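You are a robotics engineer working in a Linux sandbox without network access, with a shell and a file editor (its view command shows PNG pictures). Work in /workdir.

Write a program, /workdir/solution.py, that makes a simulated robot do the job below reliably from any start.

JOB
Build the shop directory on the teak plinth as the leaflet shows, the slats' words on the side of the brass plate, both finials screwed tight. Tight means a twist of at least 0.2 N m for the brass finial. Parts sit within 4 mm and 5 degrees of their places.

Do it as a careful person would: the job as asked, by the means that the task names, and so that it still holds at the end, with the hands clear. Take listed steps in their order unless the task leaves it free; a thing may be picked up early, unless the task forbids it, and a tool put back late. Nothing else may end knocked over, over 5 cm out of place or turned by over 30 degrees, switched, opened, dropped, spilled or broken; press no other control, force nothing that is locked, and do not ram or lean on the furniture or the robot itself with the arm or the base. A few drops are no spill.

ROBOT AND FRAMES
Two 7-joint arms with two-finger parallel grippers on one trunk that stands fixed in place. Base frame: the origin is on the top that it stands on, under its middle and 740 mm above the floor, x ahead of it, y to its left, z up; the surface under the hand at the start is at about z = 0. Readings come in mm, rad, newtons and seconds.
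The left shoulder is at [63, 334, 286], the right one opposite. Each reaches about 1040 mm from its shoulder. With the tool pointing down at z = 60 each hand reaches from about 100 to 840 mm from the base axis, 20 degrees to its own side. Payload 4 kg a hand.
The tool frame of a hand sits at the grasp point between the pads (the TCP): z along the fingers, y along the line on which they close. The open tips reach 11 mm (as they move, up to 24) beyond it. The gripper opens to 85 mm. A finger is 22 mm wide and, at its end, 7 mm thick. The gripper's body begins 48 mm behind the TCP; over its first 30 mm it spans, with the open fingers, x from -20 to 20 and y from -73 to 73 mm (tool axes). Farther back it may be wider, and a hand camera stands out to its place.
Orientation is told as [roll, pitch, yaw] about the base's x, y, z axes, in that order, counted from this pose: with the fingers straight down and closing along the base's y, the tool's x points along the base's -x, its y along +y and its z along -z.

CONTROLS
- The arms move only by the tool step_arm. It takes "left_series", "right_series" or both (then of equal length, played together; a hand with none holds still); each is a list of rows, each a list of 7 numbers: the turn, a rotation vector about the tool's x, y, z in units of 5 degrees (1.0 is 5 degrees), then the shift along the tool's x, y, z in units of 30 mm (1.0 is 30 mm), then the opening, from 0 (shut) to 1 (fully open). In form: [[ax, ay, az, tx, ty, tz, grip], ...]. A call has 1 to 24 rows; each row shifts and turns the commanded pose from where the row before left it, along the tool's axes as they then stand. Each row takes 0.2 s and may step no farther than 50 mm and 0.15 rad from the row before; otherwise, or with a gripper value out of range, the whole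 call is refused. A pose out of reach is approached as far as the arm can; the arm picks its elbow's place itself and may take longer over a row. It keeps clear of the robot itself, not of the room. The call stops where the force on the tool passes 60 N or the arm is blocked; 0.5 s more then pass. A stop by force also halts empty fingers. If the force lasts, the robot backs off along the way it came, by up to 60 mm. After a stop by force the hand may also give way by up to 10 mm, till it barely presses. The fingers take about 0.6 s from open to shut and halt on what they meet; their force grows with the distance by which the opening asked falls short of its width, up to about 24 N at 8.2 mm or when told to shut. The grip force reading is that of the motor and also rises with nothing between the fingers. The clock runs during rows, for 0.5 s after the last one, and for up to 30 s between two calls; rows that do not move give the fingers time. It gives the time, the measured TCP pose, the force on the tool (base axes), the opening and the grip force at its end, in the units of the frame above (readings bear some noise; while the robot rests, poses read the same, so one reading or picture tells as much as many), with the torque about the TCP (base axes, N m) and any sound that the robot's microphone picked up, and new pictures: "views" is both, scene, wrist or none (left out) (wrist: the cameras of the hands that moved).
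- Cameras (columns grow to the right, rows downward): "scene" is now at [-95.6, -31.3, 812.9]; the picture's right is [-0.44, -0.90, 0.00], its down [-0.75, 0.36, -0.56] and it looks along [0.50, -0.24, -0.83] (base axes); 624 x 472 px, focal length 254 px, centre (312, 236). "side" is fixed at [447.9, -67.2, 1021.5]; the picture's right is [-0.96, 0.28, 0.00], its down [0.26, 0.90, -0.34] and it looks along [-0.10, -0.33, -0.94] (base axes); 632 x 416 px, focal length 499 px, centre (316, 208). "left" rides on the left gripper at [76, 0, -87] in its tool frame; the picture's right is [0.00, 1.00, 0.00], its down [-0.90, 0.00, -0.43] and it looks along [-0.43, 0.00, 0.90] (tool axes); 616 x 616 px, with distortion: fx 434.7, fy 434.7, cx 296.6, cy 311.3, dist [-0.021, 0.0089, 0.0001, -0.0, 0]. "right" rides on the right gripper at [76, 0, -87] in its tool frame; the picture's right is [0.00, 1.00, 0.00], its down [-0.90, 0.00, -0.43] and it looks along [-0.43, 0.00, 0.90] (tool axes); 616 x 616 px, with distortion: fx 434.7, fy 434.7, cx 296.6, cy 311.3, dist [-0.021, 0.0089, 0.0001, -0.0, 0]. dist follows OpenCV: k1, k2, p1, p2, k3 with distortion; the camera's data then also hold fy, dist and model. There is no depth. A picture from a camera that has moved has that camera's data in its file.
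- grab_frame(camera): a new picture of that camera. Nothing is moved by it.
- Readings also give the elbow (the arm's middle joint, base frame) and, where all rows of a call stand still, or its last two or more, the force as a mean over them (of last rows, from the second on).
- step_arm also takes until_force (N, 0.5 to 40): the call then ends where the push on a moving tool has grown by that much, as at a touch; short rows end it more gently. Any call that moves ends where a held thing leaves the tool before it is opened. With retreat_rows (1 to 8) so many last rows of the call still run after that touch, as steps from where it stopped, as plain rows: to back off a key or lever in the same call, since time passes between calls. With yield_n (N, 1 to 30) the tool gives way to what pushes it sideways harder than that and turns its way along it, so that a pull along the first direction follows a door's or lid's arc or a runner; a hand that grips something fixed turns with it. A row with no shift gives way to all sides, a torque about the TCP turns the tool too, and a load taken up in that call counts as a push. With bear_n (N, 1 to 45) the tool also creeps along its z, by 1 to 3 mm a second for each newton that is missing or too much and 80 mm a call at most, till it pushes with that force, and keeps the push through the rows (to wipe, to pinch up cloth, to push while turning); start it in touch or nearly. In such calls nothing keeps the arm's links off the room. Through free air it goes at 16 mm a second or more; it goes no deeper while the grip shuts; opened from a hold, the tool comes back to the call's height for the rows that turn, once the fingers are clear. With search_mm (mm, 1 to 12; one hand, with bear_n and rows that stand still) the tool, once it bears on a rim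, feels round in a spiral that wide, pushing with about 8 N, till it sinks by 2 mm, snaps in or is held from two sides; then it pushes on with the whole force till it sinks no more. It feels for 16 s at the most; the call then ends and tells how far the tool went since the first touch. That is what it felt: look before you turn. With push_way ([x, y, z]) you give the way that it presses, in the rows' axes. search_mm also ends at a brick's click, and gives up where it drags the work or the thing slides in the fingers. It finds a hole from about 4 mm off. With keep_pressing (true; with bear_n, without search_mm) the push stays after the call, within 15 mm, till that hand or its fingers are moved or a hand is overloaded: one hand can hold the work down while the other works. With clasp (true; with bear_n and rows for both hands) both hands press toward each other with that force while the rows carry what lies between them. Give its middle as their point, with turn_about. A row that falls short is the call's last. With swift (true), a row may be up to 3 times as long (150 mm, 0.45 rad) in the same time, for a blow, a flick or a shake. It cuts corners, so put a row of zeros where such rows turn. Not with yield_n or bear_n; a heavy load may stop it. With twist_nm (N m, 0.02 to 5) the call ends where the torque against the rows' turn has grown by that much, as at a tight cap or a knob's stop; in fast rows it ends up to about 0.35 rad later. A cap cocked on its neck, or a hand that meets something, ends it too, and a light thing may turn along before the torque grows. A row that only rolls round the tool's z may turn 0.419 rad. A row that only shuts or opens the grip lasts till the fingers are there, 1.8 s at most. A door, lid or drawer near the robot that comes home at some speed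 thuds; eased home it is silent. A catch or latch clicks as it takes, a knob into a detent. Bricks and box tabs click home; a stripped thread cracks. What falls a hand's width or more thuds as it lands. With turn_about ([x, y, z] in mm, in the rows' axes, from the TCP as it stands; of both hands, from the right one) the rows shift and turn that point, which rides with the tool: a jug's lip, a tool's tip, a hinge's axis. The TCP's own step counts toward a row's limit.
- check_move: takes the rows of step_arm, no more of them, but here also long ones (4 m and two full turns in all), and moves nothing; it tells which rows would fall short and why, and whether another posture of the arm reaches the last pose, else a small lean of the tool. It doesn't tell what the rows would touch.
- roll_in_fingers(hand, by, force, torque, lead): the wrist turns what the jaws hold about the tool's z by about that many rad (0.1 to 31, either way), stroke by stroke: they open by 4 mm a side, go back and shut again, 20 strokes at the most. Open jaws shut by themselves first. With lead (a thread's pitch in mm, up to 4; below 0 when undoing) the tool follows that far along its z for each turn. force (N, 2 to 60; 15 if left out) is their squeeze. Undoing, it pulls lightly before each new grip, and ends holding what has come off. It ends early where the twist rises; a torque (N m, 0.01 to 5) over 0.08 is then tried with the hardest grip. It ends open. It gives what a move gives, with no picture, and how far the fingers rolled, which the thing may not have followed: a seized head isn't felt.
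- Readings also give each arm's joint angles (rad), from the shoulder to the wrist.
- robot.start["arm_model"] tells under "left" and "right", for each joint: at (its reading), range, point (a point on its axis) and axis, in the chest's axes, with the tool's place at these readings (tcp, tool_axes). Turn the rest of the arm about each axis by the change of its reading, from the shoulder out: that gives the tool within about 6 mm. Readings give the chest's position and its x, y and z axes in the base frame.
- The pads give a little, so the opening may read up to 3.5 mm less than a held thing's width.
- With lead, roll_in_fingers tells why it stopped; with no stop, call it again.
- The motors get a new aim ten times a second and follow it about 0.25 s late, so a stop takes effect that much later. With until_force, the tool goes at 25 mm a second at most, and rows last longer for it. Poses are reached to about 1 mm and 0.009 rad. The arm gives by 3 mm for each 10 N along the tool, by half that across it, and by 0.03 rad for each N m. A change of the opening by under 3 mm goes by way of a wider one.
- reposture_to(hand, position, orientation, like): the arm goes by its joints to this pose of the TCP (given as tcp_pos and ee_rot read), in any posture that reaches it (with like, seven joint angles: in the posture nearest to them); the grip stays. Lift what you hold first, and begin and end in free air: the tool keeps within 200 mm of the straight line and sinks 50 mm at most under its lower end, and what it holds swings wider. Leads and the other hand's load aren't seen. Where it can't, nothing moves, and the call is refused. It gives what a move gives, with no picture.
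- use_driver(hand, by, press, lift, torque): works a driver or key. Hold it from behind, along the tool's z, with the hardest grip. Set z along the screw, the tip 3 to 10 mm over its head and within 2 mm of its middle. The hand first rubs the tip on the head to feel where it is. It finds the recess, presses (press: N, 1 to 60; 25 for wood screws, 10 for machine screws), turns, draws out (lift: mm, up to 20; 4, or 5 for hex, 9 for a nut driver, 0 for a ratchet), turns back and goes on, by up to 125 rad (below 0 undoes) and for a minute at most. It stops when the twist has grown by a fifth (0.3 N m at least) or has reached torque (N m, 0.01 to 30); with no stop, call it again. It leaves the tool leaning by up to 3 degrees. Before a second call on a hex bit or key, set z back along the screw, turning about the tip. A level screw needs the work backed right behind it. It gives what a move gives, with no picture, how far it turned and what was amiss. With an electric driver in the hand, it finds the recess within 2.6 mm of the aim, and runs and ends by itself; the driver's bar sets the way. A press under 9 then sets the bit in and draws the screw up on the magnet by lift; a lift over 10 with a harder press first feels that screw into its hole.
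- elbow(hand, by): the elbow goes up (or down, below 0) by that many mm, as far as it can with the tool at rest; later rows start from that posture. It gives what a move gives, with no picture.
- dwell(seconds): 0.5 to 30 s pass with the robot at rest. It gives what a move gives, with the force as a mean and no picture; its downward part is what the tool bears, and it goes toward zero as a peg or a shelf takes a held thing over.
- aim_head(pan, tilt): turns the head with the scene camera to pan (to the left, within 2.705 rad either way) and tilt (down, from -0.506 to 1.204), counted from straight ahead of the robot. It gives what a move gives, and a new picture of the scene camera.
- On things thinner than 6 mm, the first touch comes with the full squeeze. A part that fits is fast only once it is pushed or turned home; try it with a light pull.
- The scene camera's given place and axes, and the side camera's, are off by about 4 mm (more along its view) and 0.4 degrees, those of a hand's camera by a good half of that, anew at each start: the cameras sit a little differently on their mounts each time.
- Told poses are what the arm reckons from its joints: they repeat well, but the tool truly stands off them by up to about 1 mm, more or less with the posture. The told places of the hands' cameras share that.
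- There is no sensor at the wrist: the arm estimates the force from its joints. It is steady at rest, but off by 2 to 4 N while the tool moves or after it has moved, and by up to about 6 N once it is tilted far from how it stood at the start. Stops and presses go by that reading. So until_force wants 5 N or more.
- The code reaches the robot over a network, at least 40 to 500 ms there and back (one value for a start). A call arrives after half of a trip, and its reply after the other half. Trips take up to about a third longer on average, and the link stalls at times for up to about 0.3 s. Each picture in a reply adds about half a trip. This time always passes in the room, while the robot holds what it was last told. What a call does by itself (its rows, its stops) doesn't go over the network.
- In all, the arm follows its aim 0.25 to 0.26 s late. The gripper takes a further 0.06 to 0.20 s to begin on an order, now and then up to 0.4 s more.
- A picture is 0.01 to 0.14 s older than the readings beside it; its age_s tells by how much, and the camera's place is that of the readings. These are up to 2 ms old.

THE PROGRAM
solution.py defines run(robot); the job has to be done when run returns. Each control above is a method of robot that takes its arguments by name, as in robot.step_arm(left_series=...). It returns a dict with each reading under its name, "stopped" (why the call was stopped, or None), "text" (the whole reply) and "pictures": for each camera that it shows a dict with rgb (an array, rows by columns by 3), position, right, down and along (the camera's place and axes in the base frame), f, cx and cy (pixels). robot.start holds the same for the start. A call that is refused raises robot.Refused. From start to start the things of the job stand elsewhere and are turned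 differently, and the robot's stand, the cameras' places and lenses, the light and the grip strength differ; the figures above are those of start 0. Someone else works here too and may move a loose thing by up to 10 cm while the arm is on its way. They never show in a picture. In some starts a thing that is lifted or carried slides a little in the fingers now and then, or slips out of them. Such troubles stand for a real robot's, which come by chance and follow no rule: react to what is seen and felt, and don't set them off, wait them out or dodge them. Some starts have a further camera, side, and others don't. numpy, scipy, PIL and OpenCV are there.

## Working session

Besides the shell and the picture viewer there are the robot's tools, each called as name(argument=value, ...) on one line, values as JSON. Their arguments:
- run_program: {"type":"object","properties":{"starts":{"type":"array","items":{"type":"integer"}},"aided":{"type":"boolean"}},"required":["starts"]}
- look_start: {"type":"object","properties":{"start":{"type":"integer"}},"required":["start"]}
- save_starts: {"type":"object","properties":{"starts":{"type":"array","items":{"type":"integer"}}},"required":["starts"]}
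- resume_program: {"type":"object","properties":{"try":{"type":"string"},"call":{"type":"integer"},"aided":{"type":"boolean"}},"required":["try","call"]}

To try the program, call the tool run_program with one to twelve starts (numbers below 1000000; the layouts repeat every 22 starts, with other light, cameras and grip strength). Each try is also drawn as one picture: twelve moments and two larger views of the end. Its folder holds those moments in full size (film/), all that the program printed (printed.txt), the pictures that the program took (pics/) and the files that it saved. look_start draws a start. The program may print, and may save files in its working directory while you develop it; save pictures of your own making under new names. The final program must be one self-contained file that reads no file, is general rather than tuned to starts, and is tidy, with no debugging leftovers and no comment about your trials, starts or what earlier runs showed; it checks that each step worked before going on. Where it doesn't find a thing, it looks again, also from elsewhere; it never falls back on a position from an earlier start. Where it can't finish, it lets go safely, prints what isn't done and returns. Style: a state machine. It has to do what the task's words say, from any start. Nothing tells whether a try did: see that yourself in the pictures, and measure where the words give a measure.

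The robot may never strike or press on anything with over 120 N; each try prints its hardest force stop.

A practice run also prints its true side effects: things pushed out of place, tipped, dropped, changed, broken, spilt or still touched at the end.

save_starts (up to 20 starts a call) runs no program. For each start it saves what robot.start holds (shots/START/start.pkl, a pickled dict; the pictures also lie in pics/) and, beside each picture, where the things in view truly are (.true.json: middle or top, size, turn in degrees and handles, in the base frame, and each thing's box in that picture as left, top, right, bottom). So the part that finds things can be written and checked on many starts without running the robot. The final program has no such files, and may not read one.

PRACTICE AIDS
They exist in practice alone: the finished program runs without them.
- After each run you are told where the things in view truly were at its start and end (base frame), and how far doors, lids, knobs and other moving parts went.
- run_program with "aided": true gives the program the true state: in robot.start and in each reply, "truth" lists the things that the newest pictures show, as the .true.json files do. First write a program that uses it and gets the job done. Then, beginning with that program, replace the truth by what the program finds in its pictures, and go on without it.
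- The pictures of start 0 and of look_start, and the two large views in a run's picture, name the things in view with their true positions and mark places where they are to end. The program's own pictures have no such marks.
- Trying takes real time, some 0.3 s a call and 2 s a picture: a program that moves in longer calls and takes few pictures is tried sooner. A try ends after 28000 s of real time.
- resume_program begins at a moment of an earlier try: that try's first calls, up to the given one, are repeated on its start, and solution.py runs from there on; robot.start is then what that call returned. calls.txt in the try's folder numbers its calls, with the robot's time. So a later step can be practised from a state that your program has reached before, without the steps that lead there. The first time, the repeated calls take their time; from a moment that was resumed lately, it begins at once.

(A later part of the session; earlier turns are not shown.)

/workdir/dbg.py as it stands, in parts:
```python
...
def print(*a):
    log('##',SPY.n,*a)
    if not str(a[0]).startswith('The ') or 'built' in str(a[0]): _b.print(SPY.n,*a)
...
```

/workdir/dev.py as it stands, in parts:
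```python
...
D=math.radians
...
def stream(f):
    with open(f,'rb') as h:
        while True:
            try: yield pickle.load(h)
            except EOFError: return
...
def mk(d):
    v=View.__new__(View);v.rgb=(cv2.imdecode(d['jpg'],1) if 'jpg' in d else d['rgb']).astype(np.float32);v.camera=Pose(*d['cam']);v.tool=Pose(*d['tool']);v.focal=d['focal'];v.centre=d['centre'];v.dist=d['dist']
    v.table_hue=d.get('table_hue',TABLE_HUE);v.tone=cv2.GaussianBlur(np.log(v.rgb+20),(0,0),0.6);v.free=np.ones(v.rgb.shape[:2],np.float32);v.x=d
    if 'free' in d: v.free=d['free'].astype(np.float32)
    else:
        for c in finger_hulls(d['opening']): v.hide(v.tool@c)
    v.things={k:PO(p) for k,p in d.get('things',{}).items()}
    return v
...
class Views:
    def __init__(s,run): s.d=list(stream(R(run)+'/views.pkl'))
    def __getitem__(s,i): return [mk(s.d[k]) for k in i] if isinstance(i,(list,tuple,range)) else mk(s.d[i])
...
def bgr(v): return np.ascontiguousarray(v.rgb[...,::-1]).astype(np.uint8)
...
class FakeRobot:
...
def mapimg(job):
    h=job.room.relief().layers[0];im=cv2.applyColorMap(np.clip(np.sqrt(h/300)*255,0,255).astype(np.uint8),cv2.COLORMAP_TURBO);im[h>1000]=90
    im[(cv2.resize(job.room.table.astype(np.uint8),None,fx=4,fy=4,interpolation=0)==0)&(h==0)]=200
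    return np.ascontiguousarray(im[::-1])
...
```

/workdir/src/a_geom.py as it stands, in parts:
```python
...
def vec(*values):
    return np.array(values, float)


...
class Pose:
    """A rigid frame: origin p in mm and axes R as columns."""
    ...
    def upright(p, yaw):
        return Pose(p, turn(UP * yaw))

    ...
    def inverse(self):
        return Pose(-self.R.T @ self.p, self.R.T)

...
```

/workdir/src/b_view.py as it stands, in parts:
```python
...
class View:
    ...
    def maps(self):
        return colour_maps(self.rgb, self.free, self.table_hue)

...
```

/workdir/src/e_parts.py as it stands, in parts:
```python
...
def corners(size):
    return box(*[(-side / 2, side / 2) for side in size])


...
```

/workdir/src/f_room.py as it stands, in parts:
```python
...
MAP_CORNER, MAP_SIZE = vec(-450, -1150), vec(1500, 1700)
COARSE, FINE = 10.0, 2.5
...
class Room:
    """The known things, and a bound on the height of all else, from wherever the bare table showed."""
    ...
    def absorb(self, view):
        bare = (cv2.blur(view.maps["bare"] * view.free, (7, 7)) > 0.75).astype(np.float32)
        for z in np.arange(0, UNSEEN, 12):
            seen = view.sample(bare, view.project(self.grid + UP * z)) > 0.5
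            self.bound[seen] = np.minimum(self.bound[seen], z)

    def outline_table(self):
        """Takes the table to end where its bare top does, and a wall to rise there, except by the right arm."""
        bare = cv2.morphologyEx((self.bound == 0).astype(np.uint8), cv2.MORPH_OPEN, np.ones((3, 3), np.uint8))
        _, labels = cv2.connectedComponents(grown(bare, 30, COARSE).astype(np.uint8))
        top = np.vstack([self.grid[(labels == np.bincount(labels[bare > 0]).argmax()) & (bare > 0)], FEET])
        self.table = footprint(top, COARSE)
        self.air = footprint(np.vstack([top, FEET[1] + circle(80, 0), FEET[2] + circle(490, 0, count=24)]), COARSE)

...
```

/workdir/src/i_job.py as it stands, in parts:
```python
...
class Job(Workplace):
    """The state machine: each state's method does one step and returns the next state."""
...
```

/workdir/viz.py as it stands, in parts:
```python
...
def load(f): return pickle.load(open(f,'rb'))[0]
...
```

```bash
cd /workdir && cat src/e_parts.py
```

```text
# ---------------------------------------------------------------- the parts
# A part's frame has its origin in the middle of its body, with z up and x along its length when it is in place.
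# The brass plate and the words face -y. A post's groove faces +x.

SLAT_ORDER = ("blue", "yellow", "green", "white", "red", "black")
PLINTH_SIZE = vec(250, 110, 39)
POST_SIZE = vec(22, 22, 188)
SLAT_SIZE = vec(150, 6, 26)
RAIL_SIZE = vec(200, 28, 14)
FINIAL_SIZE = vec(26.8, 26.8, 24)
RACK_SIZE, RACK_FLOOR = vec(250, 110, 17), 8.0
HOLDER_SIZE, HOLDER_PITCH = vec(150, 70, 32), 80.0
SOCKET_X, SOCKET_WIDTH, SOCKET_DEPTH = 79.0, 22.7, 30.6
GROOVE_FLOOR, GROOVE_MOUTH = 3.6, 10.0
STUD_X, STUD_LENGTH, TENON = -3.0, 23.0, 30.0
HOLE_X, HOLE_RADIUS = 82.0, 3.6
DECK = PLINTH_SIZE[2] / 2
FRAME_TOP = DECK + POST_SIZE[2] - SOCKET_DEPTH

UPRIGHT = np.eye(3)
ON_FACE = turn([-math.pi / 2, 0, 0])
ON_END = turn([0, math.pi / 2, 0])
UPSIDE_DOWN = turn([math.pi, 0, 0])
HALF_TURN = turn([0, 0, math.pi])
QUARTER_TURNS = [turn(UP * k * math.pi / 2) for k in range(4)]


def corners(size):
    return box(*[(-side / 2, side / 2) for side in size])


def rim(size, z, x=0.0, trim=0.0, face=UP):
    """The four edges of a level rectangle, shortened by trim at the corners."""
    a, b = size[0] / 2, size[1] / 2
    return ([((x - a + trim, s * b, z), (x + a - trim, s * b, z), face, (0, s, 0)) for s in (-1, 1)]
            + [((x + s * a, trim - b, z), (x + s * a, b - trim, z), face, (s, 0, 0)) for s in (-1, 1)])


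def face_rim(size, normal, trim=0.0):
    """The four edges of one face of a box."""
    R = np.round(turn_onto(UP, normal))
    turned = np.abs(R.T) @ size
    return [[R @ np.array(item, float) for item in edge] for edge in rim(turned, turned[2] / 2, trim=trim)]


def uprights(size):
    return [(corner, corner * [1, 1, -1], np.sign(corner) * [1, 0, 0], np.sign(corner) * [0, 1, 0])
            for corner in corners(size)[::2]]


def circle(radius, z, x=0.0, count=12):
    return np.array([vec(x, 0, z) + radius * direction(2 * math.pi * k / count) for k in range(count)])


def ring(radius, z, x=0.0, face=UP, count=12):
    points = circle(radius, z, x, count)
    return [(a, b, face, unit((a + b) / 2 - vec(x, 0, z))) for a, b in zip(points, np.roll(points, 1, 0))]


def post_top():
    half, mouth = POST_SIZE[0] / 2, GROOVE_MOUTH / 2
    outline = [(half, -mouth), (half, -half), (-half, -half), (-half, half), (half, half), (half, mouth),
               (GROOVE_FLOOR, mouth), (GROOVE_FLOOR, -mouth), (half, -mouth)]
    return [((*a, POST_SIZE[2] / 2), (*b, POST_SIZE[2] / 2), UP) for a, b in zip(outline, outline[1:])]


SOCKET_EDGES = [Edges(rim([SOCKET_WIDTH] * 2, DECK, x, trim=1), 4, dark=-1) for x in (-SOCKET_X, SOCKET_X)]
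PLINTH_EDGES = Edges(rim(PLINTH_SIZE, DECK, trim=7), 12) + SOCKET_EDGES[0] + SOCKET_EDGES[1]
POST_TOP_EDGES = Edges(post_top(), 3)
POST_FOOT_EDGES = Edges(rim(POST_SIZE, -POST_SIZE[2] / 2, trim=1, face=-UP), 3, dark=1)
TENON_EDGES = Edges(rim(POST_SIZE, TENON - POST_SIZE[2] / 2, trim=1, face=-UP), 3)
HOLE_EDGES = Edges([edge for x in (-HOLE_X, HOLE_X) for edge in ring(HOLE_RADIUS, RAIL_SIZE[2] / 2, x)])


def steady_score(views, edges, pose, reach=1):
    """How well most of the views bear out the edges."""
    return float(np.median([edge_score([view], edges, pose, reach) for view in views]))


def mean_colour(views, colour, points):
    values, shown = np.concatenate([view.read(colour, points) for view in views], 1)
    return float((values * shown).sum() / max(shown.sum(), 1))


class Thing:
    """A box-like thing on the table: what it looks like, and where it is believed to be."""

    rests = [(UPRIGHT, 0)]
    twins = [UPRIGHT, HALF_TURN]
    glossy = False
    sure = 0.68

    def __init__(self, name, size, colour):
        """rests lists the ways it can lie, as attitude and floor; twins the turns that leave its looks alike."""
        self.name, self.size, self.colour = name, size, colour
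        self.bulk = box(*[np.linspace(-side / 2, side / 2, 2 + int(side / 12)) for side in size])
        self.pose = None

    def contains(self, point):
        return bool(np.all(np.abs(self.pose.inverse() @ point) < self.size / 2 + 3))

    def half_height(self, R):
        return float(-(self.bulk @ R[2]).min())

    def resting(self, place, yaw, attitude, floor=0.0):
        return Pose(at_height(place, floor + self.half_height(attitude)), turn(UP * yaw) @ attitude)

    def bodies(self, pose):
        """The convex bodies that it is made of, as their corners in the room."""
        return [pose @ corners(self.size)]

    def lit(self, pose):
        """The bodies or faces that are sure to show its colour. The sides of a glossy thing mirror the table."""
        if not self.glossy:
            return self.bodies(pose)
        points = corners(self.size)
        return [pose @ points[points[:, axis] * pose.R[2, axis] > 0] for axis in np.flatnonzero(abs(pose.R[2]) > 0.55)]

    def patch(self, attitude):
        """Length and width of the coloured patch that it makes from above, and its height over the middle."""
        length, width, _ = np.abs(attitude) @ self.size
        return length, max(width, 7), self.half_height(attitude) * (1 if self.glossy else 0.5)

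    def focus(self, pose):
        """The point to look at."""
        return np.vstack(self.lit(pose)).mean(0)

    def viewing(self, pose, bearing):
        """The side, slant and distance of two views that tell its pose."""
        extent = np.ptp(self.lit(pose)[0], axis=0).max()
        middle, apart = (heading(pose.R[:, self.size.argmax()]), math.pi / 2) if extent > 60 else (bearing, 0.95)
        return [(middle + sign * apart, 0.45, 140 + 0.7 * extent) for sign in (-1, 1)]

    def edges(self, pose):
        return Edges(face_rim(self.size, pose.top, trim=0.1 * self.size.min()), 7)

    def freedoms(self, pose, lift=0.0, lean=0.0):
        """How far to shift and turn it about its own axes for like effect; lift and lean weigh the unlevel ones."""
        vertical = pose.top != 0
        levers = np.maximum(np.roll(self.size, 1), np.roll(self.size, 2))
        return np.r_[np.where(vertical, lift, 1.0), np.where(vertical, 1.0, lean) * 2 / levers]

    def moves(self, pose, lift=0.0, lean=0.0):
        steps = 4 * self.freedoms(pose, lift, lean)
        return (np.kron(np.eye(2), pose.R.T) * steps[:, None])[steps > 0]

    def merit(self, views, pose):
        """How well the pictures bear out its edges and colour at a pose, from 0 to 1; above sure it is seen."""
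        if pose.p[2] < self.half_height(pose.R) - 3:
            return 0.0
        return 0.7 * edge_score(views, self.edges(pose), pose) + 0.3 * likeness(views, self, pose)

    def by_colour(self, views, pose, lift=0.0, lean=0.0):
        return climb(functools.partial(evidence, views, self), pose, self.moves(pose, lift, lean))

    def fits(self, views, guess):
        """Poses near a guess that the pictures suggest, the plainest first."""
        level = guess.levelled()
        yield self.polish(views, level)
        yield self.grounded(views, self.polish(views, level, 1))
        yield self.polish(views, self.by_colour(views, level))
        level = self.by_colour(views, level, 1)
        yield self.grounded(views, self.polish(views, level, 1))
        for start in (guess, level):
            yield self.polish(views, self.by_colour(views, start, 1, 1), 1, 1)

    def refine(self, views, guess):
        """The merit and the pose of the best fit near a guess."""
        best = -1.0, guess
        for pose in self.fits(views, guess):
            if self.merit(views, pose) > best[0] + 0.03:
                best = self.merit(views, pose), pose
            if best[0] > 0.87 and best[1].top[2]:
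                break
        return best

    def grounded(self, views, pose):
        """Set down on the table, or on another known floor, if it is nearly there."""
        underside = max(0.0, pose.p[2] - self.half_height(pose.R))
        floor = min([0] + [floor for _, floor in self.rests], key=lambda floor: abs(floor - underside))
        if abs(floor - underside) > 3.5:
            return pose
        return self.polish(views, Pose(at_height(pose.p, floor + self.half_height(pose.R)), pose.R))

    def polish(self, views, pose, lift=0.0, lean=0.0):
        """A pose that is nearly right, drawn onto the edges in the pictures."""
        return fit_edges(views, self.edges(pose), pose, 2 * self.freedoms(pose, lift, lean), (8, 5, 3, 2, 2))[0]

    def adopt(self, pose, hint=None):
        """Believes in that one of the poses which look alike that is nearest to the last."""
        hint = hint or self.pose or pose
        self.pose = min((Pose(pose.p, pose.R @ twin) for twin in self.twins), key=hint.angle_to)


class Plinth(Thing):
    sure = 0.5

    def __init__(self):
        super().__init__("plinth", PLINTH_SIZE, "teak")

    def edges(self, pose):
        return PLINTH_EDGES

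    def fits(self, views, guess):
        yield self.polish(views, guess)
        yield self.polish(views, self.by_colour(views, guess))

    def viewing(self, pose, bearing):
        return [(pose.yaw + side, 0.5, 330) for side in (-math.pi / 2, math.pi / 2)]

    def plate_share(self, views, side):
        """How much brass the middle of a long side shows, beyond what its ends do."""
        middle, ends = (self.pose @ box(xs, [side * PLINTH_SIZE[1] / 2], range(-6, 7, 2))
                        for xs in (range(-48, 49, 2), [*range(-110, -70, 2), *range(70, 110, 2)]))
        return max(mean_colour(views, colour, middle) - mean_colour(views, colour, ends)
                   for colour in ("brass", "yellow"))


class Stud(Thing):
    """What stands out of the top rail of a post's stud."""

    def __init__(self):
        super().__init__("stud", vec(6, 6, STUD_LENGTH - RAIL_SIZE[2]), "grey")

    def bodies(self, pose):
        return [pose @ np.vstack([circle(3, sign * self.size[2] / 2) for sign in (-1, 1)])]

    def find(self, views, guess):
        """Its pose within a few millimetres of a guess, or None."""
        merit = functools.partial(evidence, views, self)
        pose = max((guess.shifted(miss) for miss in hexagons(2, 3)), key=merit)
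        pose = climb(merit, pose, np.eye(6)[:2])
        return pose if likeness(views, self, pose) > 0.25 else None


class Part(Thing):
    """A thing to be fitted: its home in the plinth's frame, and the grasps in its own frame that fit it."""

    halfway_ups = []
    best_roll = 0.0
    play = vec(3.5, 3.5, 3.5)
    give = (2.0, 0.03)

    def __init__(self, name, size, colour, home):
        super().__init__(name, size, colour)
        self.home = home
        self.handled = self.fitted = False
        self.misses = []

    def homes(self):
        return [self.home]

    def sits(self, pose):
        """Whether a pose in the plinth's frame is its home, as far as pictures can tell."""
        return any(np.all(abs(pose.p - home.p) < self.play) and pose.angle_to(home) < 0.07 for home in self.homes())

    def guises(self, pose):
        """Poses that are as good as this one."""
        return [pose]

    def grasp_cost(self, rank):
        return 0.0

    def width(self, grasp):
        return float(self.size[np.abs(grasp.R[:, 1]).argmax()])

    def tries(self, tool):
        """How often a hand has failed to take it from about this pose."""
        return sum(norm(miss.p - tool.p) < 8 and abs((miss.R * tool.R).sum(0)[1:]).min() > 0.98
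                   for miss in self.misses)

    def fit_in_hand(self, views, held, reaches):
        """Its pose in the tool's frame, and how well that fits. give tells how readily it sinks and swings."""
        across, (sink, swing) = np.abs(held.R[1]) > 0.9, self.give
        sigma = np.r_[np.where(across, 0.3, np.where(np.abs(held.R[2]) > 0.7, sink, 2.0)), np.where(across, swing, 0.004)]
        return fit_edges(views, self.held_edges, held, sigma, reaches)

    def refit_in_hand(self, views, held, slips, least):
        """The same where it may have slipped far, by one of the slides and swings; such a fit must be above least."""
        pose, share = self.fit_in_hand(views, held, (10, 6, 3, 2, 2))
        if share > 0.8:
            return pose, share
        trials = [held.turned([0, swing, 0], UP * 17).shifted(slide) for slide, swing in slips]
        trials.sort(key=lambda trial: 0.3 * held.angle_to(trial) - steady_score(views, self.held_edges, trial, 2))
        fits = (self.fit_in_hand(views, trial, (4, 3, 2, 2)) for trial in trials[:8])
        return max([(pose, share), *(fit for fit in fits if fit[1] > least)],
                   key=lambda fit: fit[1] - 0.3 * held.angle_to(fit[0]) - 0.01 * norm(fit[0].p - held.p))


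class Post(Part):
    sure = 0.73
    glossy = True
    rests = [(UPRIGHT, 6), (ON_END, 0), (ON_END, 30)]
    twins = [UPRIGHT]
    grasps = [tool_down((0, 0, 74), side * math.pi / 2, lean)
              for sides in ((-1, 1), (0, 2)) for lean in (0, 0.13, 0.26) for side in sides]
    held_edges = POST_TOP_EDGES + Edges(uprights(POST_SIZE), 12) + POST_FOOT_EDGES + TENON_EDGES

    def __init__(self, name, side):
        home = Pose((side * SOCKET_X, 0, FRAME_TOP - POST_SIZE[2] / 2), HALF_TURN if side > 0 else UPRIGHT)
        super().__init__(name, POST_SIZE, "white", home)
        self.bulk = np.vstack([self.bulk, circle(3, POST_SIZE[2] / 2 + STUD_LENGTH, STUD_X, 4)])

    def grasp_cost(self, rank):
        return rank // 2

    def half_height(self, R):
        return float(np.abs(R[2]) @ self.size) / 2

    def edges(self, pose):
        return POST_TOP_EDGES if pose.top[2] else super().edges(pose)

    def fits(self, views, guess):
        if not guess.top[2]:
            for pose in super().fits(views, guess):
                yield max((pose @ Pose(R=flip) for flip in (UPRIGHT, UPSIDE_DOWN)),
                          key=functools.partial(self.stud_shows, views))
            return
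        for start in (guess, self.by_colour(views, guess), self.by_colour(views, guess, 1)):
            spins = (self.polish(views, start @ Pose.upright((0, 0, 0), k * math.pi / 6), 1) for k in range(12))
            yield max(spins, key=functools.partial(self.groove_shows, views))

    @staticmethod
    def slid(view, held):
        """Its pose in the tool's frame, moved along it to where its head shows."""
        slides = [held.shifted(slide * held.R[:, 2]) for slide in np.arange(-42, 10, 0.5)]
        return max(slides, key=lambda pose: edge_score([view], POST_TOP_EDGES, pose))

    def in_hand(self, views, held):
        """Its foot is the edge that stays while the background changes."""
        held = self.slid(views[0], held)
        swings = [held.turned([0, swing, 0], held @ (UP * 88)) for swing in np.arange(-0.1, 0.1, 0.002)]
        held = max(swings, key=lambda pose: (steady_score(views, POST_FOOT_EDGES, pose)
                                             + 0.3 * steady_score(views, TENON_EDGES, pose)))
        return self.fit_in_hand(views, held, (2, 2, 2))

    def stud_shows(self, views, pose):
        stud = pose @ box(range(-5, 6), range(-5, 6), POST_SIZE[2] / 2 + np.arange(8, 20, 2))
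        return mean_colour(views, "grey", stud) - mean_colour(views, "bare", stud)

    def groove_shows(self, views, pose):
        notch = pose @ box(np.arange(5.5, 10), np.arange(-3, 4), [POST_SIZE[2] / 2])
        return edge_score(views, POST_TOP_EDGES, pose) - 0.3 * mean_colour(views, "white", notch)


class Slat(Part):
    glossy = True
    play = vec(9, 3, 3.5)
    give = (1.0, 0.02)
    rests = [(UPRIGHT, RACK_FLOOR), (UPRIGHT, 39), (ON_FACE, 0), (ON_FACE, 34)]
    twins = [UPRIGHT, HALF_TURN, UPSIDE_DOWN, HALF_TURN @ UPSIDE_DOWN]
    grasps = [tool_down((36, 0, 23), 0), tool_down((-36, 0, 23), math.pi)]
    halfway_ups = [turn([-0.42, 0, 0]) @ -UP]
    held_edges = Edges(face_rim(SLAT_SIZE, UP), 3) + Edges(uprights(SLAT_SIZE), 4) + Edges(
        [((x, -3, -13), (x, 3, -13), (x / 75, 0, 0)) for x in (-75, 75)], 3)

    def __init__(self, colour):
        home = Pose((0, 0, DECK + SLAT_SIZE[2] * (SLAT_ORDER.index(colour) + 0.5)))
        super().__init__(colour + " slat", SLAT_SIZE, colour, home)
        self.sure = 0.68 if colour in ("white", "black") else 0.55
        self.read = False

    def viewing(self, pose, bearing):
        if not pose.top[2]:
            return super().viewing(pose, bearing)
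        return [(heading(pose.R[:, 1] if self.in_rack(pose) else -pose.R[:, 1]), 0.8, 230), (bearing, 0.2, 220)]

    def in_hand(self, views, held):
        """Where it does not show near its place, it has swung down and hangs by its end."""
        slips = [*itertools.product(box([0], [0], np.arange(-1.5, 15, 1.5)), np.arange(-0.06, 0.6, 0.02)),
                 *itertools.product(box(np.arange(-9, 9.1, 1.5), [0], [0]), np.arange(0, 0.1, 0.02))]
        pose, share = self.refit_in_hand(views, held, slips, 0.8)
        return (pose, share) if share > 0.55 else (held.turned([0, 1.45, 0], UP * 17).shifted(UP * 20), 1.0)

    @staticmethod
    def in_rack(pose):
        return pose.top[2] > 0 and 17 < pose.p[2] < 25

    @staticmethod
    def legible(sight, normal):
        """Whether a face with this normal is seen large enough along a line of sight."""
        return sight @ normal / norm(sight) ** 2 > 0.0018

    def strokes(self, view, pose):
        """The steps in tone along the left and the right end of the face toward -y, or None for a poor view."""
        x, z = np.meshgrid(np.arange(-62, 62.1, 0.25), np.arange(-2.5 if self.in_rack(pose) else -5, 5.1, 0.25))
        pixels = view.project(pose @ np.stack([x, np.full_like(x, -SLAT_SIZE[1] / 2), z], -1))
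        if not self.legible(view.camera.p - pose.p, -pose.R[:, 1]) or view.sample(view.free, pixels).mean() < 0.99:
            return None
        tone = cv2.GaussianBlur(view.sample(view.tone, pixels).mean(2), (0, 0), 1.6)
        steps = tone[:, 4:] - tone[:, :-4]
        return np.array([steps[:, :192], steps[:, -192:]])

    def read_words(self, views):
        """Turns the believed pose so that the words are on its front, the straight-stemmed capitals at the left.

        A blank back is all that needs to be seen while it stands in the rack as it was packed.
        """
        for view in views:
            from_front = (self.pose.inverse() @ view.camera.p)[1] < 0
            pose = self.pose @ Pose(R=UPRIGHT if from_front else HALF_TURN)
            steps = self.strokes(view, pose)
            if steps is None:
                continue
            if np.percentile(abs(steps), 92) > 0.09:
                left, right = (steps.mean(1) ** 2).mean(1) / (steps ** 2).mean((1, 2))
                self.pose, self.read = pose @ Pose(R=UPRIGHT if left > right else HALF_TURN @ UPSIDE_DOWN), True
                return
            self.read = not from_front and (self.read or self.in_rack(pose) and not self.handled)
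            self.pose = pose @ Pose(R=HALF_TURN)


class Rail(Part):
    sure = 0.6
    rests = [(UPRIGHT, 0), (ON_FACE, 0), (UPRIGHT, 39)]
    twins = [UPRIGHT]
    grasps = [tool_down((0, 0, 19), side) for side in (0, math.pi)]
    halfway_ups = [vec(0, y, z) for y in (-0.79, 0.79) for z in (-0.61, 0.61)]
    held_edges = Edges(face_rim(RAIL_SIZE, UP, trim=4), 8) + HOLE_EDGES

    def __init__(self):
        super().__init__("top rail", RAIL_SIZE, "teak", Pose((0, 0, FRAME_TOP + RAIL_SIZE[2] / 2)))

    def homes(self):
        return [self.home, Pose(self.home.p, HALF_TURN)]

    def edges(self, pose):
        return self.held_edges if pose.top[2] > 0 else super().edges(pose)

    def in_hand(self, views, held):
        """Only its holes tell how far along it the fingers are."""
        slips = itertools.product(box([0], [0], np.arange(-3, 15, 1.5)), np.arange(-0.6, 0.6, 0.02))
        held = self.refit_in_hand(views, held, slips, 0)[0]
        slides = [held.shifted(slide * held.R[:, 0]) for slide in np.arange(-10, 10.1, 0.25)]
        return self.fit_in_hand(views, max(slides, key=lambda pose: edge_score(views, HOLE_EDGES, pose)), (2, 2, 2))

    def adopt(self, pose, hint=None):
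        self.pose = Pose(pose.p, pose.R @ UPSIDE_DOWN) if pose.R[2, 2] < 0 else pose


class Finial(Part):
    HEAD = np.vstack([circle(13.4, -5.5), circle(13.4, 7), circle(7, 10.8), [[0, 0, 12]]])
    NECK = np.vstack([circle(8, -12), circle(8, -5.5)])
    HEAD_EDGES = Edges(ring(13.3, 7, count=24) + ring(13.3, -5.5, face=-UP, count=24))
    NECK_EDGES = Edges(ring(8, -12, face=-UP, count=16) + [edge[:3] for edge in ring(3.5, -12, face=-UP)])
    SPINS = [turn(UP * k * math.pi / 6) for k in range(12)]

    sure = 0.62
    best_roll = 1.8
    rests = [(UPRIGHT, 0), (UPRIGHT, 39)]
    twins = [UPRIGHT]
    grasps = [tool_down((0, 0, 14.5), k * math.pi / 6) for k in range(12)]
    halfway_ups = [sign * axis for axis in np.eye(3)[:2] for sign in (-1, 1)]

    def __init__(self, name, side):
        home = Pose((side * HOLE_X, 0, FRAME_TOP + RAIL_SIZE[2] + FINIAL_SIZE[2] / 2))
        super().__init__(name, FINIAL_SIZE, "brass", home)
        self.bulk = np.vstack([self.HEAD, self.NECK])
        self.tight = False

    def sits(self, pose):
        return self.tight and norm(pose.p - self.home.p) < 4

    def homes(self):
        return [Pose(self.home.p, spin) for spin in self.SPINS]

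    def guises(self, pose):
        return [Pose(pose.p, pose.R @ spin) for spin in self.SPINS[:3]] if pose.top[2] else [pose]

    def bodies(self, pose):
        return [pose @ self.HEAD, pose @ self.NECK]

    def patch(self, attitude):
        return 22, 22, 0

    def merit(self, views, pose):
        return 0.3 * edge_score(views, self.HEAD_EDGES, pose) + 0.7 * likeness(views, self, pose)

    def polish(self, views, pose, lift=0.0, lean=0.0):
        return self.by_colour(views, pose, lift, lean)

    def fits(self, views, guess):
        """Its outline tells whether it lies on its side, and the bore in its neck whether it is upside down."""
        middle = self.by_colour(views, Pose(guess.p), 1).p
        attitudes = [UPRIGHT] + [spin @ ON_END for spin in self.SPINS[::2] if self.handled]
        pose = max((self.by_colour(views, Pose(middle, attitude), 1) for attitude in attitudes),
                   key=functools.partial(evidence, views, self))
        if pose.top[2] and self.handled:
            flipped = Pose(pose.p, UPSIDE_DOWN)
            flipped = fit_edges(views, self.HEAD_EDGES + self.NECK_EDGES, flipped, (1, 1, 1, 0, 0, 0))[0]
            pose = flipped if edge_score(views, self.NECK_EDGES, flipped) > 0.68 else pose
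        yield self.grounded(views, pose)
```

```bash
cd /workdir && cat dbg.py; cat > t65.py <<'E'
from dev import *
run=sys.argv[1];V=Views(run);upto=int(sys.argv[2])
t=[t for d in V.d[:8] for t in d['truth'] if 'leaflet' in t['name']][0];print(t)
P=Pose.upright(t['centre'],D(t['yaw']));size=vec(*t['size'])
room=Room([]);loc=P.inverse()@room.grid
inside=(abs(loc[...,0])<size[0]/2-5)&(abs(loc[...,1])<size[1]/2-5)
tent=size[2]*(1-abs(loc[...,1])/(size[1]/2))
for i,d in enumerate(V.d):
    if d['n']>upto: break
    if d.get('who','') and 0: continue
    b=room.bound.copy();v=V[i];room.absorb(v)
    ch=(inside&(room.bound<tent-30)&(room.bound<b)).sum()
    if ch: print(i,d['n'],{k:d[k] for k in d if k in('state','why','side','part','caller')},ch,np.round(v.camera.p))
E
python t65.py 028_start229 541
```

```text
# ======== development harness (not part of the final program)
import pickle,time,traceback,builtins as _b
np.set_printoptions(precision=1,suppress=True,linewidth=200)
_log=open('log.txt','w')
def log(*a): _b.print(*a,file=_log,flush=True)
def print(*a):
    log('##',SPY.n,*a)
    if not str(a[0]).startswith('The ') or 'built' in str(a[0]): _b.print(SPY.n,*a)
def show(P): return 'None' if P is None else '%s y%.1f t%.1f %s'%(P.p,math.degrees(P.yaw),math.degrees(P.tilt),''.join('%s%s'%('+' if v>0 else '-',c) for v,c in zip(P.top,'xyz') if v))
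class Spy:
    def __init__(s,robot):
        s.r=robot;s.start=robot.start;s.Refused=robot.Refused;s.n=0;s.T=[];s.last=robot.start;s.pics=0
    def __getattr__(s,k):
        f=getattr(s.r,k)
        def g(**a):
            s.n+=1
            try: r=f(**a)
            except s.Refused as e: log('   REFUSED',s.n,k,str(e)[:300]);raise
            if k=='check_move':
                if 'would fall short' in r['text']: log('   no',s.n,r['text'][:170])
                return r
            s.last=r if "time_s" in r else s.last
            if k=='grab_frame': s.T=r.get('truth') or []
            else:
                for line in r['text'].split('\n'):
                    if not line.startswith(('time_s','left_','right_','left joints','right joints','chest','head','stopped in row','stops so far','hardest')): log('   TEXT',s.n,line[:160])
                for arm in JOB.arms:
                    if arm.side+'_series' in a or a.get('hand')==arm.side:
                        e=np.array(r[arm.side+'_elbow']);P=Pose(r[arm.side+'_tcp_pos'],Rotation.from_euler('xyz',r[arm.side+'_ee_rot']).as_matrix()@TOOL_DOWN)
                        w=unit(arm.wrist(P)-arm.shoulder);n=unit(np.cross(UP,w));d=e-arm.shoulder
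                        log('   el',s.n,k[:4],arm.side,'tcp',np.round(P.p),'roll%.0f'%math.degrees(arm.roll(P)),'elbow',np.round(e),'swivel %.0f'%math.degrees(math.atan2(d@n,d@np.cross(w,n))),np.round(np.degrees(r[arm.side+'_joint angles'])))
                if r['stopped']: log('   STOP',s.n,r['stopped'][:90])
            return r
        return g
SAVED=[]
def keep(v,**k):
    SAVED.append(dict(jpg=cv2.imencode('.png',v.rgb.astype(np.uint8))[1],cam=(v.camera.p,v.camera.R),tool=(v.tool.p,v.tool.R),focal=v.focal,centre=v.centre,dist=v.dist,table_hue=v.table_hue,n=SPY.n,truth=SPY.T,**k));v.id=len(SAVED)-1
    with open('views.pkl','ab') as f: pickle.dump(SAVED[-1],f)
    SAVED[-1]=None
def trace(cls,name,before=None,after=None):
    f=getattr(cls,name)
    def g(self,*a,**k):
        if before: before(self,*a,**k)
        r=f(self,*a,**k)
        if after: after(r,self,*a,**k)
        return r
    setattr(cls,name,g)
PP=lambda P:None if P is None else (P.p,P.R)
def _look(v,arm,*a):
    keep(v,side=arm.side,opening=arm.opening,load=arm.load and arm.load.name,held=PP(arm.held),state=JOB.state,part=JOB.part and JOB.part.name,things={t.name:PP(t.pose) for t in JOB.room.things})
    log('   view',v.id,'call',SPY.n,arm.side,arm.pose.p,'lean%.0f roll%.0f'%(math.degrees(arm.pose.lean),math.degrees(arm.roll(arm.pose))))
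trace(Arm,'look',after=_look)
def snapshot(job):
    d=dict(things={t.name:(PP(t.pose),getattr(t,'fitted',0),getattr(t,'read',0),getattr(t,'handled',0),getattr(t,'tight',0)) for t in job.room.things},room={k:getattr(job.room,k) for k in('bound','claims','table','air')},
      arms={a.side:dict(mount=PP(a.mount),hue=a.table_hue,grip=a.grip,load=a.load and a.load.name,held=PP(a.held),ho=a.held_opening,aim=PP(a.aim),shoulder=a.shoulder) for a in job.arms},part=job.part and job.part.name,n=SPY.n,state=job.state)
    d['room']['bound']=d['room']['bound'].astype(np.uint16)
    import zlib
    with open('snaps.pkl','ab') as f: pickle.dump(zlib.compress(pickle.dumps(d)),f)
for _s in State:
    if _s.name!='DONE':
        def _st(job,n=_s.name):
            if SPY.last['time_s']>TIME_CAP and n!='LEAVE': raise RuntimeError('time cap')
            job.state=n;log('== %s call %d t=%.0f cpu=%.0f %s'%(n,SPY.n,SPY.last['time_s'],time.process_time(),job.part.name if job.part else ''))
            if n in('LOCATE','RECOVER','FIND_PLINTH','REGRASP','PLAN'): snapshot(job)
        trace(Job,'on_'+_s.name.lower(),_st)
def _truth(P,th):
    p=P@(UP*11.5) if isinstance(th,Post) else P.p
    t=min([t for t in SPY.T if th.name.split()[-1] in t['name'] and 'holder' not in t['name']],key=lambda t:norm(np.array(t['centre'])-p),default=None)
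    return '' if t is None else 'TRUE d%s y%.0f t%s'%(p-t['centre'],t['yaw'],t.get('tilt'))
trace(Workplace,'best_fit',after=lambda r,s,views,t,g:log('  fit',t.name,show(r[1]),'m%.2f'%r[0],'from',show(g),_truth(r[1],t)))
trace(Workplace,'take_stock',after=lambda r,s,**k:[log('  stock',t.name,show(t.pose)) for t in s.room.things])
trace(Workplace,'survey',lambda s:log('  SURVEY'))
trace(Workplace,'pick',lambda s,a,p,g:log('  pick',a.side,p.name,'grasp',g.p,'lean%.0f'%math.degrees((p.pose@g).lean)),lambda r,s,a,p,g:log('  picked',SPY.n,a.opening))
trace(Job,'check_lift',lambda s,p:setattr(s,'_h',s.right.held),lambda r,s,p:log('   lift slide',s.right.held.p-s._h.p))
trace(Job,'plate_share',after=lambda r,s,v,side:log('   plate',side,'%.2f'%r))
trace(Workplace,'put_down',lambda s,a,P:log('  put',a.side,show(P),'lean%.0f'%math.degrees(a.carrying(P).lean)))
trace(Arm,'push',after=lambda r,a,g,**k:log('   push',SPY.n,a.pose.p,'short %.1f'%r,'F',np.array(SPY.last[a.side+'_contact_force']),_off(a)))
def _ml(s,v): s._h=s.right.held
trace(Job,'measure_load',_ml,lambda r,s,v:log('   load share %.2f'%r,'d',(s._h.inverse()@s.right.held).p,np.degrees(rotvec_of(s._h.R.T@s.right.held.R))))
trace(Slat,'read_words',after=lambda r,s,v:log('   read',s.name,s.read,show(s.pose)))
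trace(Arm,'roll_screw',after=lambda r,a,*k:log('   rolled',SPY.n,a.pose.p,a.opening,np.array(SPY.last['right_wrist_torque'])))
trace(Job,'measure_frame',after=lambda r,s,v,p,e:log('   frame d',s.plinth.pose.R.T@(r.p-s.plinth.pose.p)))
trace(Job,'measure_socket',after=lambda r,s,v,p:log('   plinth',show(s.plinth.pose),'socket d',np.round((s.plinth.pose.inverse()@r).p,2)))
def _peck(s,touch,under,m,d): s._pk=(touch,s.right.held@(-UP*under));log('   peck touch',touch.p)
trace(Job,'peck',_peck,lambda r,s,*a:(log('   pecked',r),setattr(s,'_pk',None)))
def _off(a):
    if getattr(JOB,'_pk',None):
        t,p=JOB._pk;d=(a.pose@p-t@p);c=unit(at_height(t.R[:,0],0));return 'foot cam%.2f side%.2f dz%.1f'%(d@c,d@np.cross(UP,c),d[2])
    return ''
trace(Arm,'steer',after=lambda r,a,g,p:log('   steered',SPY.n,_off(a)))
trace(Stud,'find',after=lambda r,s,v,g:log('   stud',r and (g.inverse()@r).p))
trace(Workplace,'nudge',lambda s,p:log('  NUDGE?'),lambda r,s,p:log('  nudged',r,show(p.pose)))
trace(Arm,'hop',after=lambda r,a,g,rel:log('   hop',SPY.n,a.side,r,g.p,'lean%.0f'%math.degrees(g.lean)))
trace(Workplace,'draw_back',lambda s,a:log('  DRAW BACK',a.side))
trace(Workplace,'start_afresh',lambda s,a:log('  AFRESH',a.side))
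def restore(job,d):
    P=lambda x:None if x is None else Pose(*x)
    by={t.name:t for t in job.room.things}
    for k,(p,f,r,*e) in d['things'].items(): by[k].pose,by[k].fitted,by[k].read,by[k].handled,by[k].tight=P(p),f,r,*(e or (1,0))
    for k,v in d['room'].items(): setattr(job.room,k,v)
    job.room.bound=job.room.bound.astype(np.float32)
    if 'explained' in d['room']: job.room.claims={'old':d['room']['explained']}
    for a in job.arms:
        e=d['arms'][a.side];a.mount,a.table_hue,a.grip,a.load,a.held,a.held_opening,a.aim,a.shoulder=P(e['mount']),e['hue'],e['grip'],by.get(e['load']),P(e['held']),e['ho'],P(e['aim']),e['shoulder']
    job.part=by.get(d['part']);job.stock_taken=True;SPY.n=d['n']
RESUME=None
TIME_CAP=2600
def experiment(job): pass
def run(robot):
    global SPY,JOB
    if RESUME and 'arm_model' not in robot.start: robot.start.update({'arm_model':{s:{'point':[0,[0,0,0]]} for s in('left','right')}})
    SPY=Spy(robot);JOB=Job(SPY);JOB.state=''
    try:
        if RESUME and robot.start['time_s']>0:
            import zlib,base64
            d=pickle.loads(zlib.decompress(base64.b64decode(RESUME)));restore(JOB,d)
            JOB.on_take_stock=lambda:experiment(JOB) or State[d['state']]
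        JOB.run()
    except Exception:
        log(traceback.format_exc());_b.print(traceback.format_exc()[-600:])
    log('END call',SPY.n,'t',SPY.last['time_s'],'cpu',time.process_time())
{'name': 'directory leaflet', 'centre': [498.0, -162.0, 133.0], 'size': [420.0, 193.0, 265.0], 'yaw': -40.0, 'tilt': 0, 'foot_top_z': [0.0, 265.0]}
2 28 {'side': 'right', 'state': 'TAKE_STOCK', 'part': None} 5 [ 390. -204.  562.]
10 55 {'side': 'right', 'state': 'FIT', 'part': 'first post'} 8 [ 626. -526.  320.]
18 88 {'side': 'right', 'state': 'LOCATE', 'part': 'second post'} 18 [ 646. -596.  338.]
37 206 {'side': 'right', 'state': 'LOCATE', 'part': 'yellow slat'} 8 [161.  42. 187.]
66 442 {'side': 'left', 'state': 'LOCATE', 'part': 'red slat'} 35 [  25. -165.  216.]
71 484 {'side': 'right', 'state': 'TAKE_STOCK', 'part': 'red slat'} 1 [ 389. -205.  562.]
77 501 {'side': 'left', 'state': 'LOCATE', 'part': 'red slat'} 2 [  23. -163.  216.]
```

```bash
cd /workdir && cat > t66.py <<'E'
from dev import *
V=Views('028_start229');ims=[]
for i in (2,10,18,37,66):
    v=V[i];b=(cv2.blur(v.maps["bare"] * v.free, (7, 7)) > 0.75)
    a=bgr(v);c=a.copy();c[b]=(0.5*c[b]+[0,100,0]).astype(np.uint8)
    ims.append(cv2.resize(np.vstack([a,c]),None,fx=.6,fy=.6,interpolation=cv2.INTER_AREA))
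cv2.imwrite('tmp/m.png',np.hstack(ims))
E
python t66.py
```

```text
(no output)
```

View /workdir/tmp/m.png

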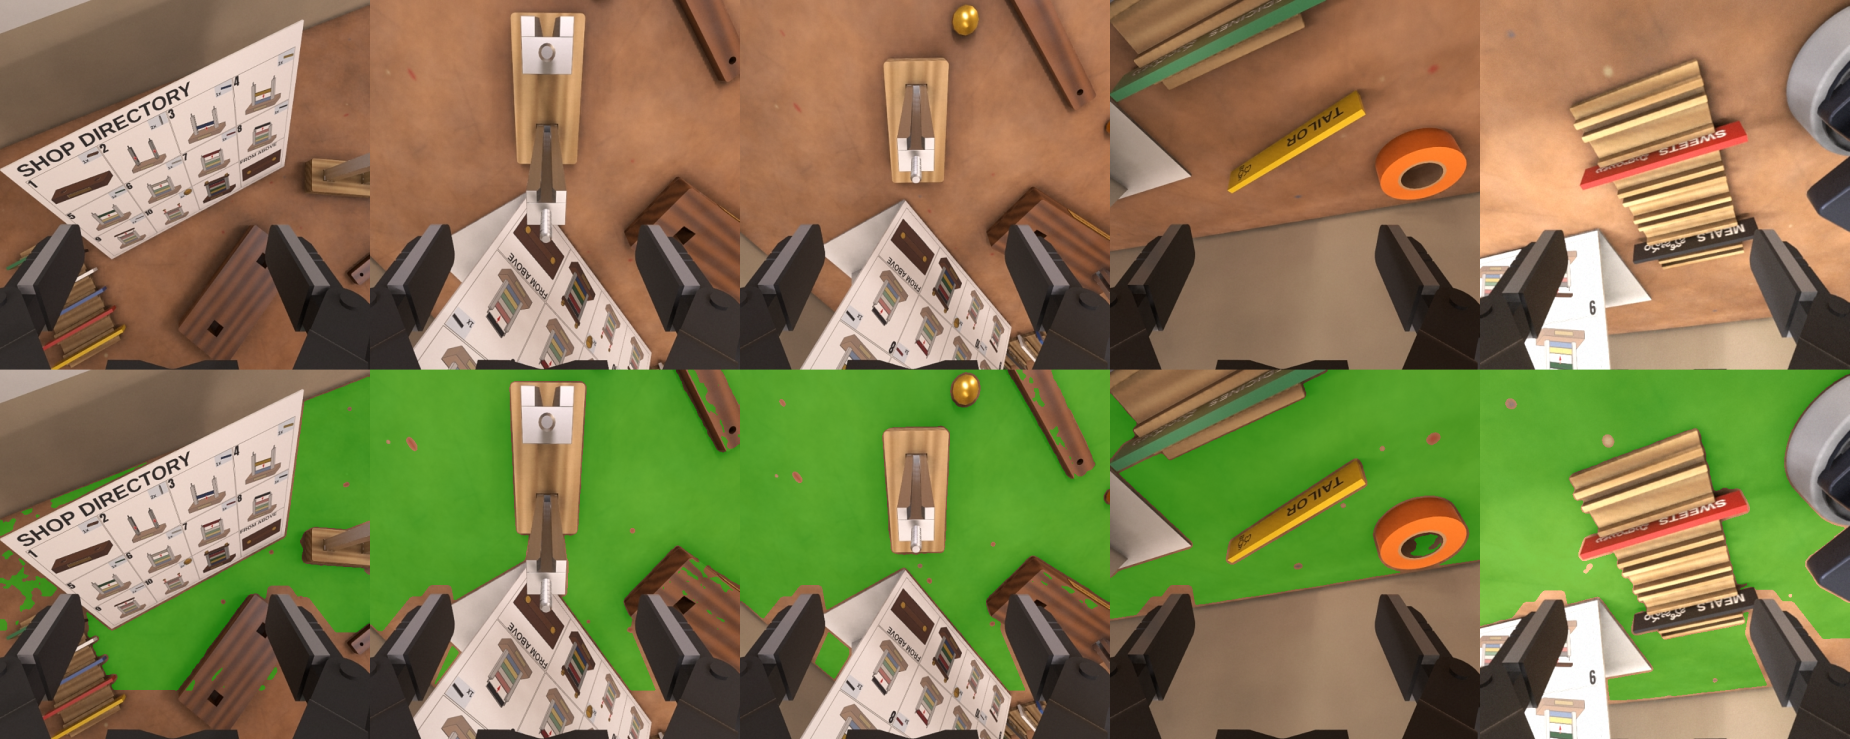

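```bash
cd /workdir && cat t50.py; ls runs | tr '\n' ' '; python - <<'E'
import json,glob
for s in range(22):
    f=glob.glob('shots/%d/**/*.true.json'%s,recursive=True)
    T=[t for x in f for t in (lambda j:j if isinstance(j,list) else j.get('things',[]))(json.load(open(x))) if 'leaflet' in t['name']]
    print(s,T and {k:T[0][k] for k in T[0] if k in('centre','size','yaw','middle','turn')})
E
```

```text
# offline take_stock on saved surveys, old vs new tint
from dev import *
import dev
K=pickle.load(open('tmp/surveys.pkl','rb'))
new=dev.tint;old=lambda h,f:0
tiles=[]
for s,ds in K.items():
    T={}
    for d in ds[:8]:
        for t in d['truth'] or []:
            L=T.setdefault(t['name'],[])
            if all(norm(np.array(t['centre'])-c)>5 for c in L): L.append(np.array(t['centre']))
    out='%3d'%s
    for f in ((old,new) if len(sys.argv)>1 else (new,)):
        dev.tint=f;job=Job(FakeRobot());vs=[mk(d) for d in ds[:6]]
        def survey():
            for v in vs: job.room.absorb(v)
            job.room.outline_table();return vs
        job.survey=survey;job.take_stock();e=[]
        for t in job.room.things:
            key={'slat rack':'slat holder','plinth':'teak plinth','post holder':'post holder','top rail':'top rail'}.get(t.name) or {'post':'grooved post','slat':'name slat','finial':'brass finial'}[t.name.split()[-1]]
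            e.append('  -' if t.pose is None else '  ?' if key not in T else '%3.0f'%min(norm((t.pose.p-c)[:2]) for c in T[key]))
        out+=' |'+''.join(e)+' free %d'%((job.room.relief().layers[0]==0)[::4,::4]&job.room.table).sum()
    print(out,flush=True);im=cv2.resize(mapimg(job)[120:,80:560],None,fx=.5,fy=.5);cv2.putText(im,str(s),(3,20),0,.7,(0,255,255),2);tiles.append(im)
while len(tiles)%7: tiles.append(tiles[0]*0)
cv2.imwrite('tmp/a.png',np.vstack([np.hstack(tiles[k:k+7]) for k in range(0,len(tiles),7)]))
003_start0 004_start0 005_start0 006_start0 007_start0 007_start14 008_start1 008_start11 008_start12 008_start17 008_start19 008_start2 008_start3 008_start5 008_start7 008_start9 009_start0 010_start0 011_start0 012_start0 013_start2 013_start5 013_start7 013_start9 014_start5 015_start7 016_start5 017_start5 018_start0 018_start5 019_start0 019_start1 019_start13 019_start2 019_start4 019_start9 020_start0 021_start0 021_start1 021_start2 021_start28 021_start30 021_start32 021_start37 021_start38 021_start4 021_start40 021_start43 021_start9 022_start0 022_start1 022_start11 022_start14 022_start2 022_start21 022_start28 022_start30 022_start37 022_start43 022_start5 022_start9 023_start1 023_start30 023_start9 024_start1 024_start14 024_start30 024_start9 025_start14 025_start25 025_start26 025_start29 025_start30 025_start34 025_start35 025_start39 025_start41 025_start42 025_start54 025_start62 026_start14 027_start14 028_start220 028_start221 028_start222 028_start224 028_start225 028_start226 028_start229 028_start231 028_start234 028_start235 028_start238 028_start239 0 {'centre': [648.0, -187.0, 133.0], 'size': [420.0, 193.0, 265.0], 'yaw': -43.0}
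1 {'centre': [378.0, -506.0, 133.0], 'size': [420.0, 193.0, 265.0], 'yaw': -84.0}
2 {'centre': [595.0, -248.0, 133.0], 'size': [420.0, 193.0, 265.0], 'yaw': -44.0}
3 {'centre': [595.0, -202.0, 133.0], 'size': [420.0, 193.0, 265.0], 'yaw': -49.0}
4 {'centre': [628.0, -174.0, 133.0], 'size': [420.0, 193.0, 265.0], 'yaw': -47.0}
5 {'centre': [530.0, -165.0, 133.0], 'size': [420.0, 193.0, 265.0], 'yaw': -47.0}
6 {'centre': [529.0, -192.0, 133.0], 'size': [420.0, 193.0, 265.0], 'yaw': -42.0}
7 {'centre': [597.0, -234.0, 133.0], 'size': [420.0, 193.0, 265.0], 'yaw': -49.0}
8 {'centre': [518.0, -173.0, 133.0], 'size': [420.0, 193.0, 265.0], 'yaw': -60.0}
9 {'centre': [498.0, -162.0, 133.0], 'size': [420.0, 193.0, 265.0], 'yaw': -40.0}
10 {'centre': [557.0, -172.0, 133.0], 'size': [420.0, 193.0, 265.0], 'yaw': -44.0}
11 {'centre': [554.0, -148.0, 133.0], 'size': [420.0, 193.0, 265.0], 'yaw': -47.0}
12 {'centre': [517.0, -160.0, 133.0], 'size': [420.0, 193.0, 265.0], 'yaw': -48.0}
13 {'centre': [607.0, -194.0, 133.0], 'size': [420.0, 193.0, 265.0], 'yaw': -41.0}
14 {'centre': [326.0, -498.0, 133.0], 'size': [420.0, 193.0, 265.0], 'yaw': -106.0}
15 {'centre': [621.0, -201.0, 133.0], 'size': [420.0, 193.0, 265.0], 'yaw': -48.0}
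16 {'centre': [614.0, -182.0, 133.0], 'size': [420.0, 193.0, 265.0], 'yaw': -51.0}
17 {'centre': [611.0, -179.0, 133.0], 'size': [420.0, 193.0, 265.0], 'yaw': -46.0}
18 {'centre': [571.0, -248.0, 133.0], 'size': [420.0, 193.0, 265.0], 'yaw': -41.0}
19 {'centre': [432.0, -449.0, 133.0], 'size': [420.0, 193.0, 265.0], 'yaw': -96.0}
20 {'centre': [562.0, -139.0, 133.0], 'size': [420.0, 193.0, 265.0], 'yaw': -45.0}
21 {'centre': [515.0, -175.0, 133.0], 'size': [420.0, 193.0, 265.0], 'yaw': -43.0}
```

```bash
cd /workdir && cat > t67.py <<'E'
from dev import *
K=pickle.load(open('tmp/surveys.pkl','rb'))
for r in sorted(glob.glob('runs/028_*')):
    s=int(r.split('start')[1])
    if s not in K: K[s]=list(itertools.islice(stream(r+'/views.pkl'),8))
pickle.dump(K,open('tmp/surveys.pkl','wb'));print(list(K))
tiles=[]
def px(p): return (int((p[0]-MAP_CORNER[0])/FINE),int(MAP_SIZE[1]/FINE-(p[1]-MAP_CORNER[1])/FINE))
for s in list(K)[-14:]:
    ds=K[s];job=Job(FakeRobot());vs=[mk(d) for d in ds[:6]]
    for v in vs: job.room.absorb(v)
    job.room.outline_table();im=mapimg(job)
    t=[t for d in ds for t in d['truth'] if 'leaflet' in t['name']][0]
    c=Pose.upright(t['centre'],D(t['yaw']))@corners(vec(*t['size']))[[0,2,6,4]]
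    cv2.polylines(im,[np.array([px(p) for p in c])],True,(255,255,255),2)
    im=cv2.resize(im[120:,120:600],None,fx=.55,fy=.55);cv2.putText(im,str(s),(3,20),0,.7,(0,255,255),2);tiles.append(im)
cv2.imwrite('tmp/a.png',np.vstack([np.hstack(tiles[k:k+7]) for k in range(0,len(tiles),7)]))
ds=K[229];cv2.imwrite('tmp/b.png',np.vstack([np.hstack([cv2.resize(bgr(mk(d)),(308,308)) for d in K[s][:6]]) for s in (229,221,234)]))
E
python t67.py
```

```text
[62, 54, 42, 41, 39, 35, 34, 30, 29, 26, 25, 14, 9, 5, 43, 37, 28, 21, 2, 11, 1, 0, 40, 4, 38, 32, 13, 220, 221, 222, 224, 225, 226, 229, 231, 234, 235, 238, 239]
```

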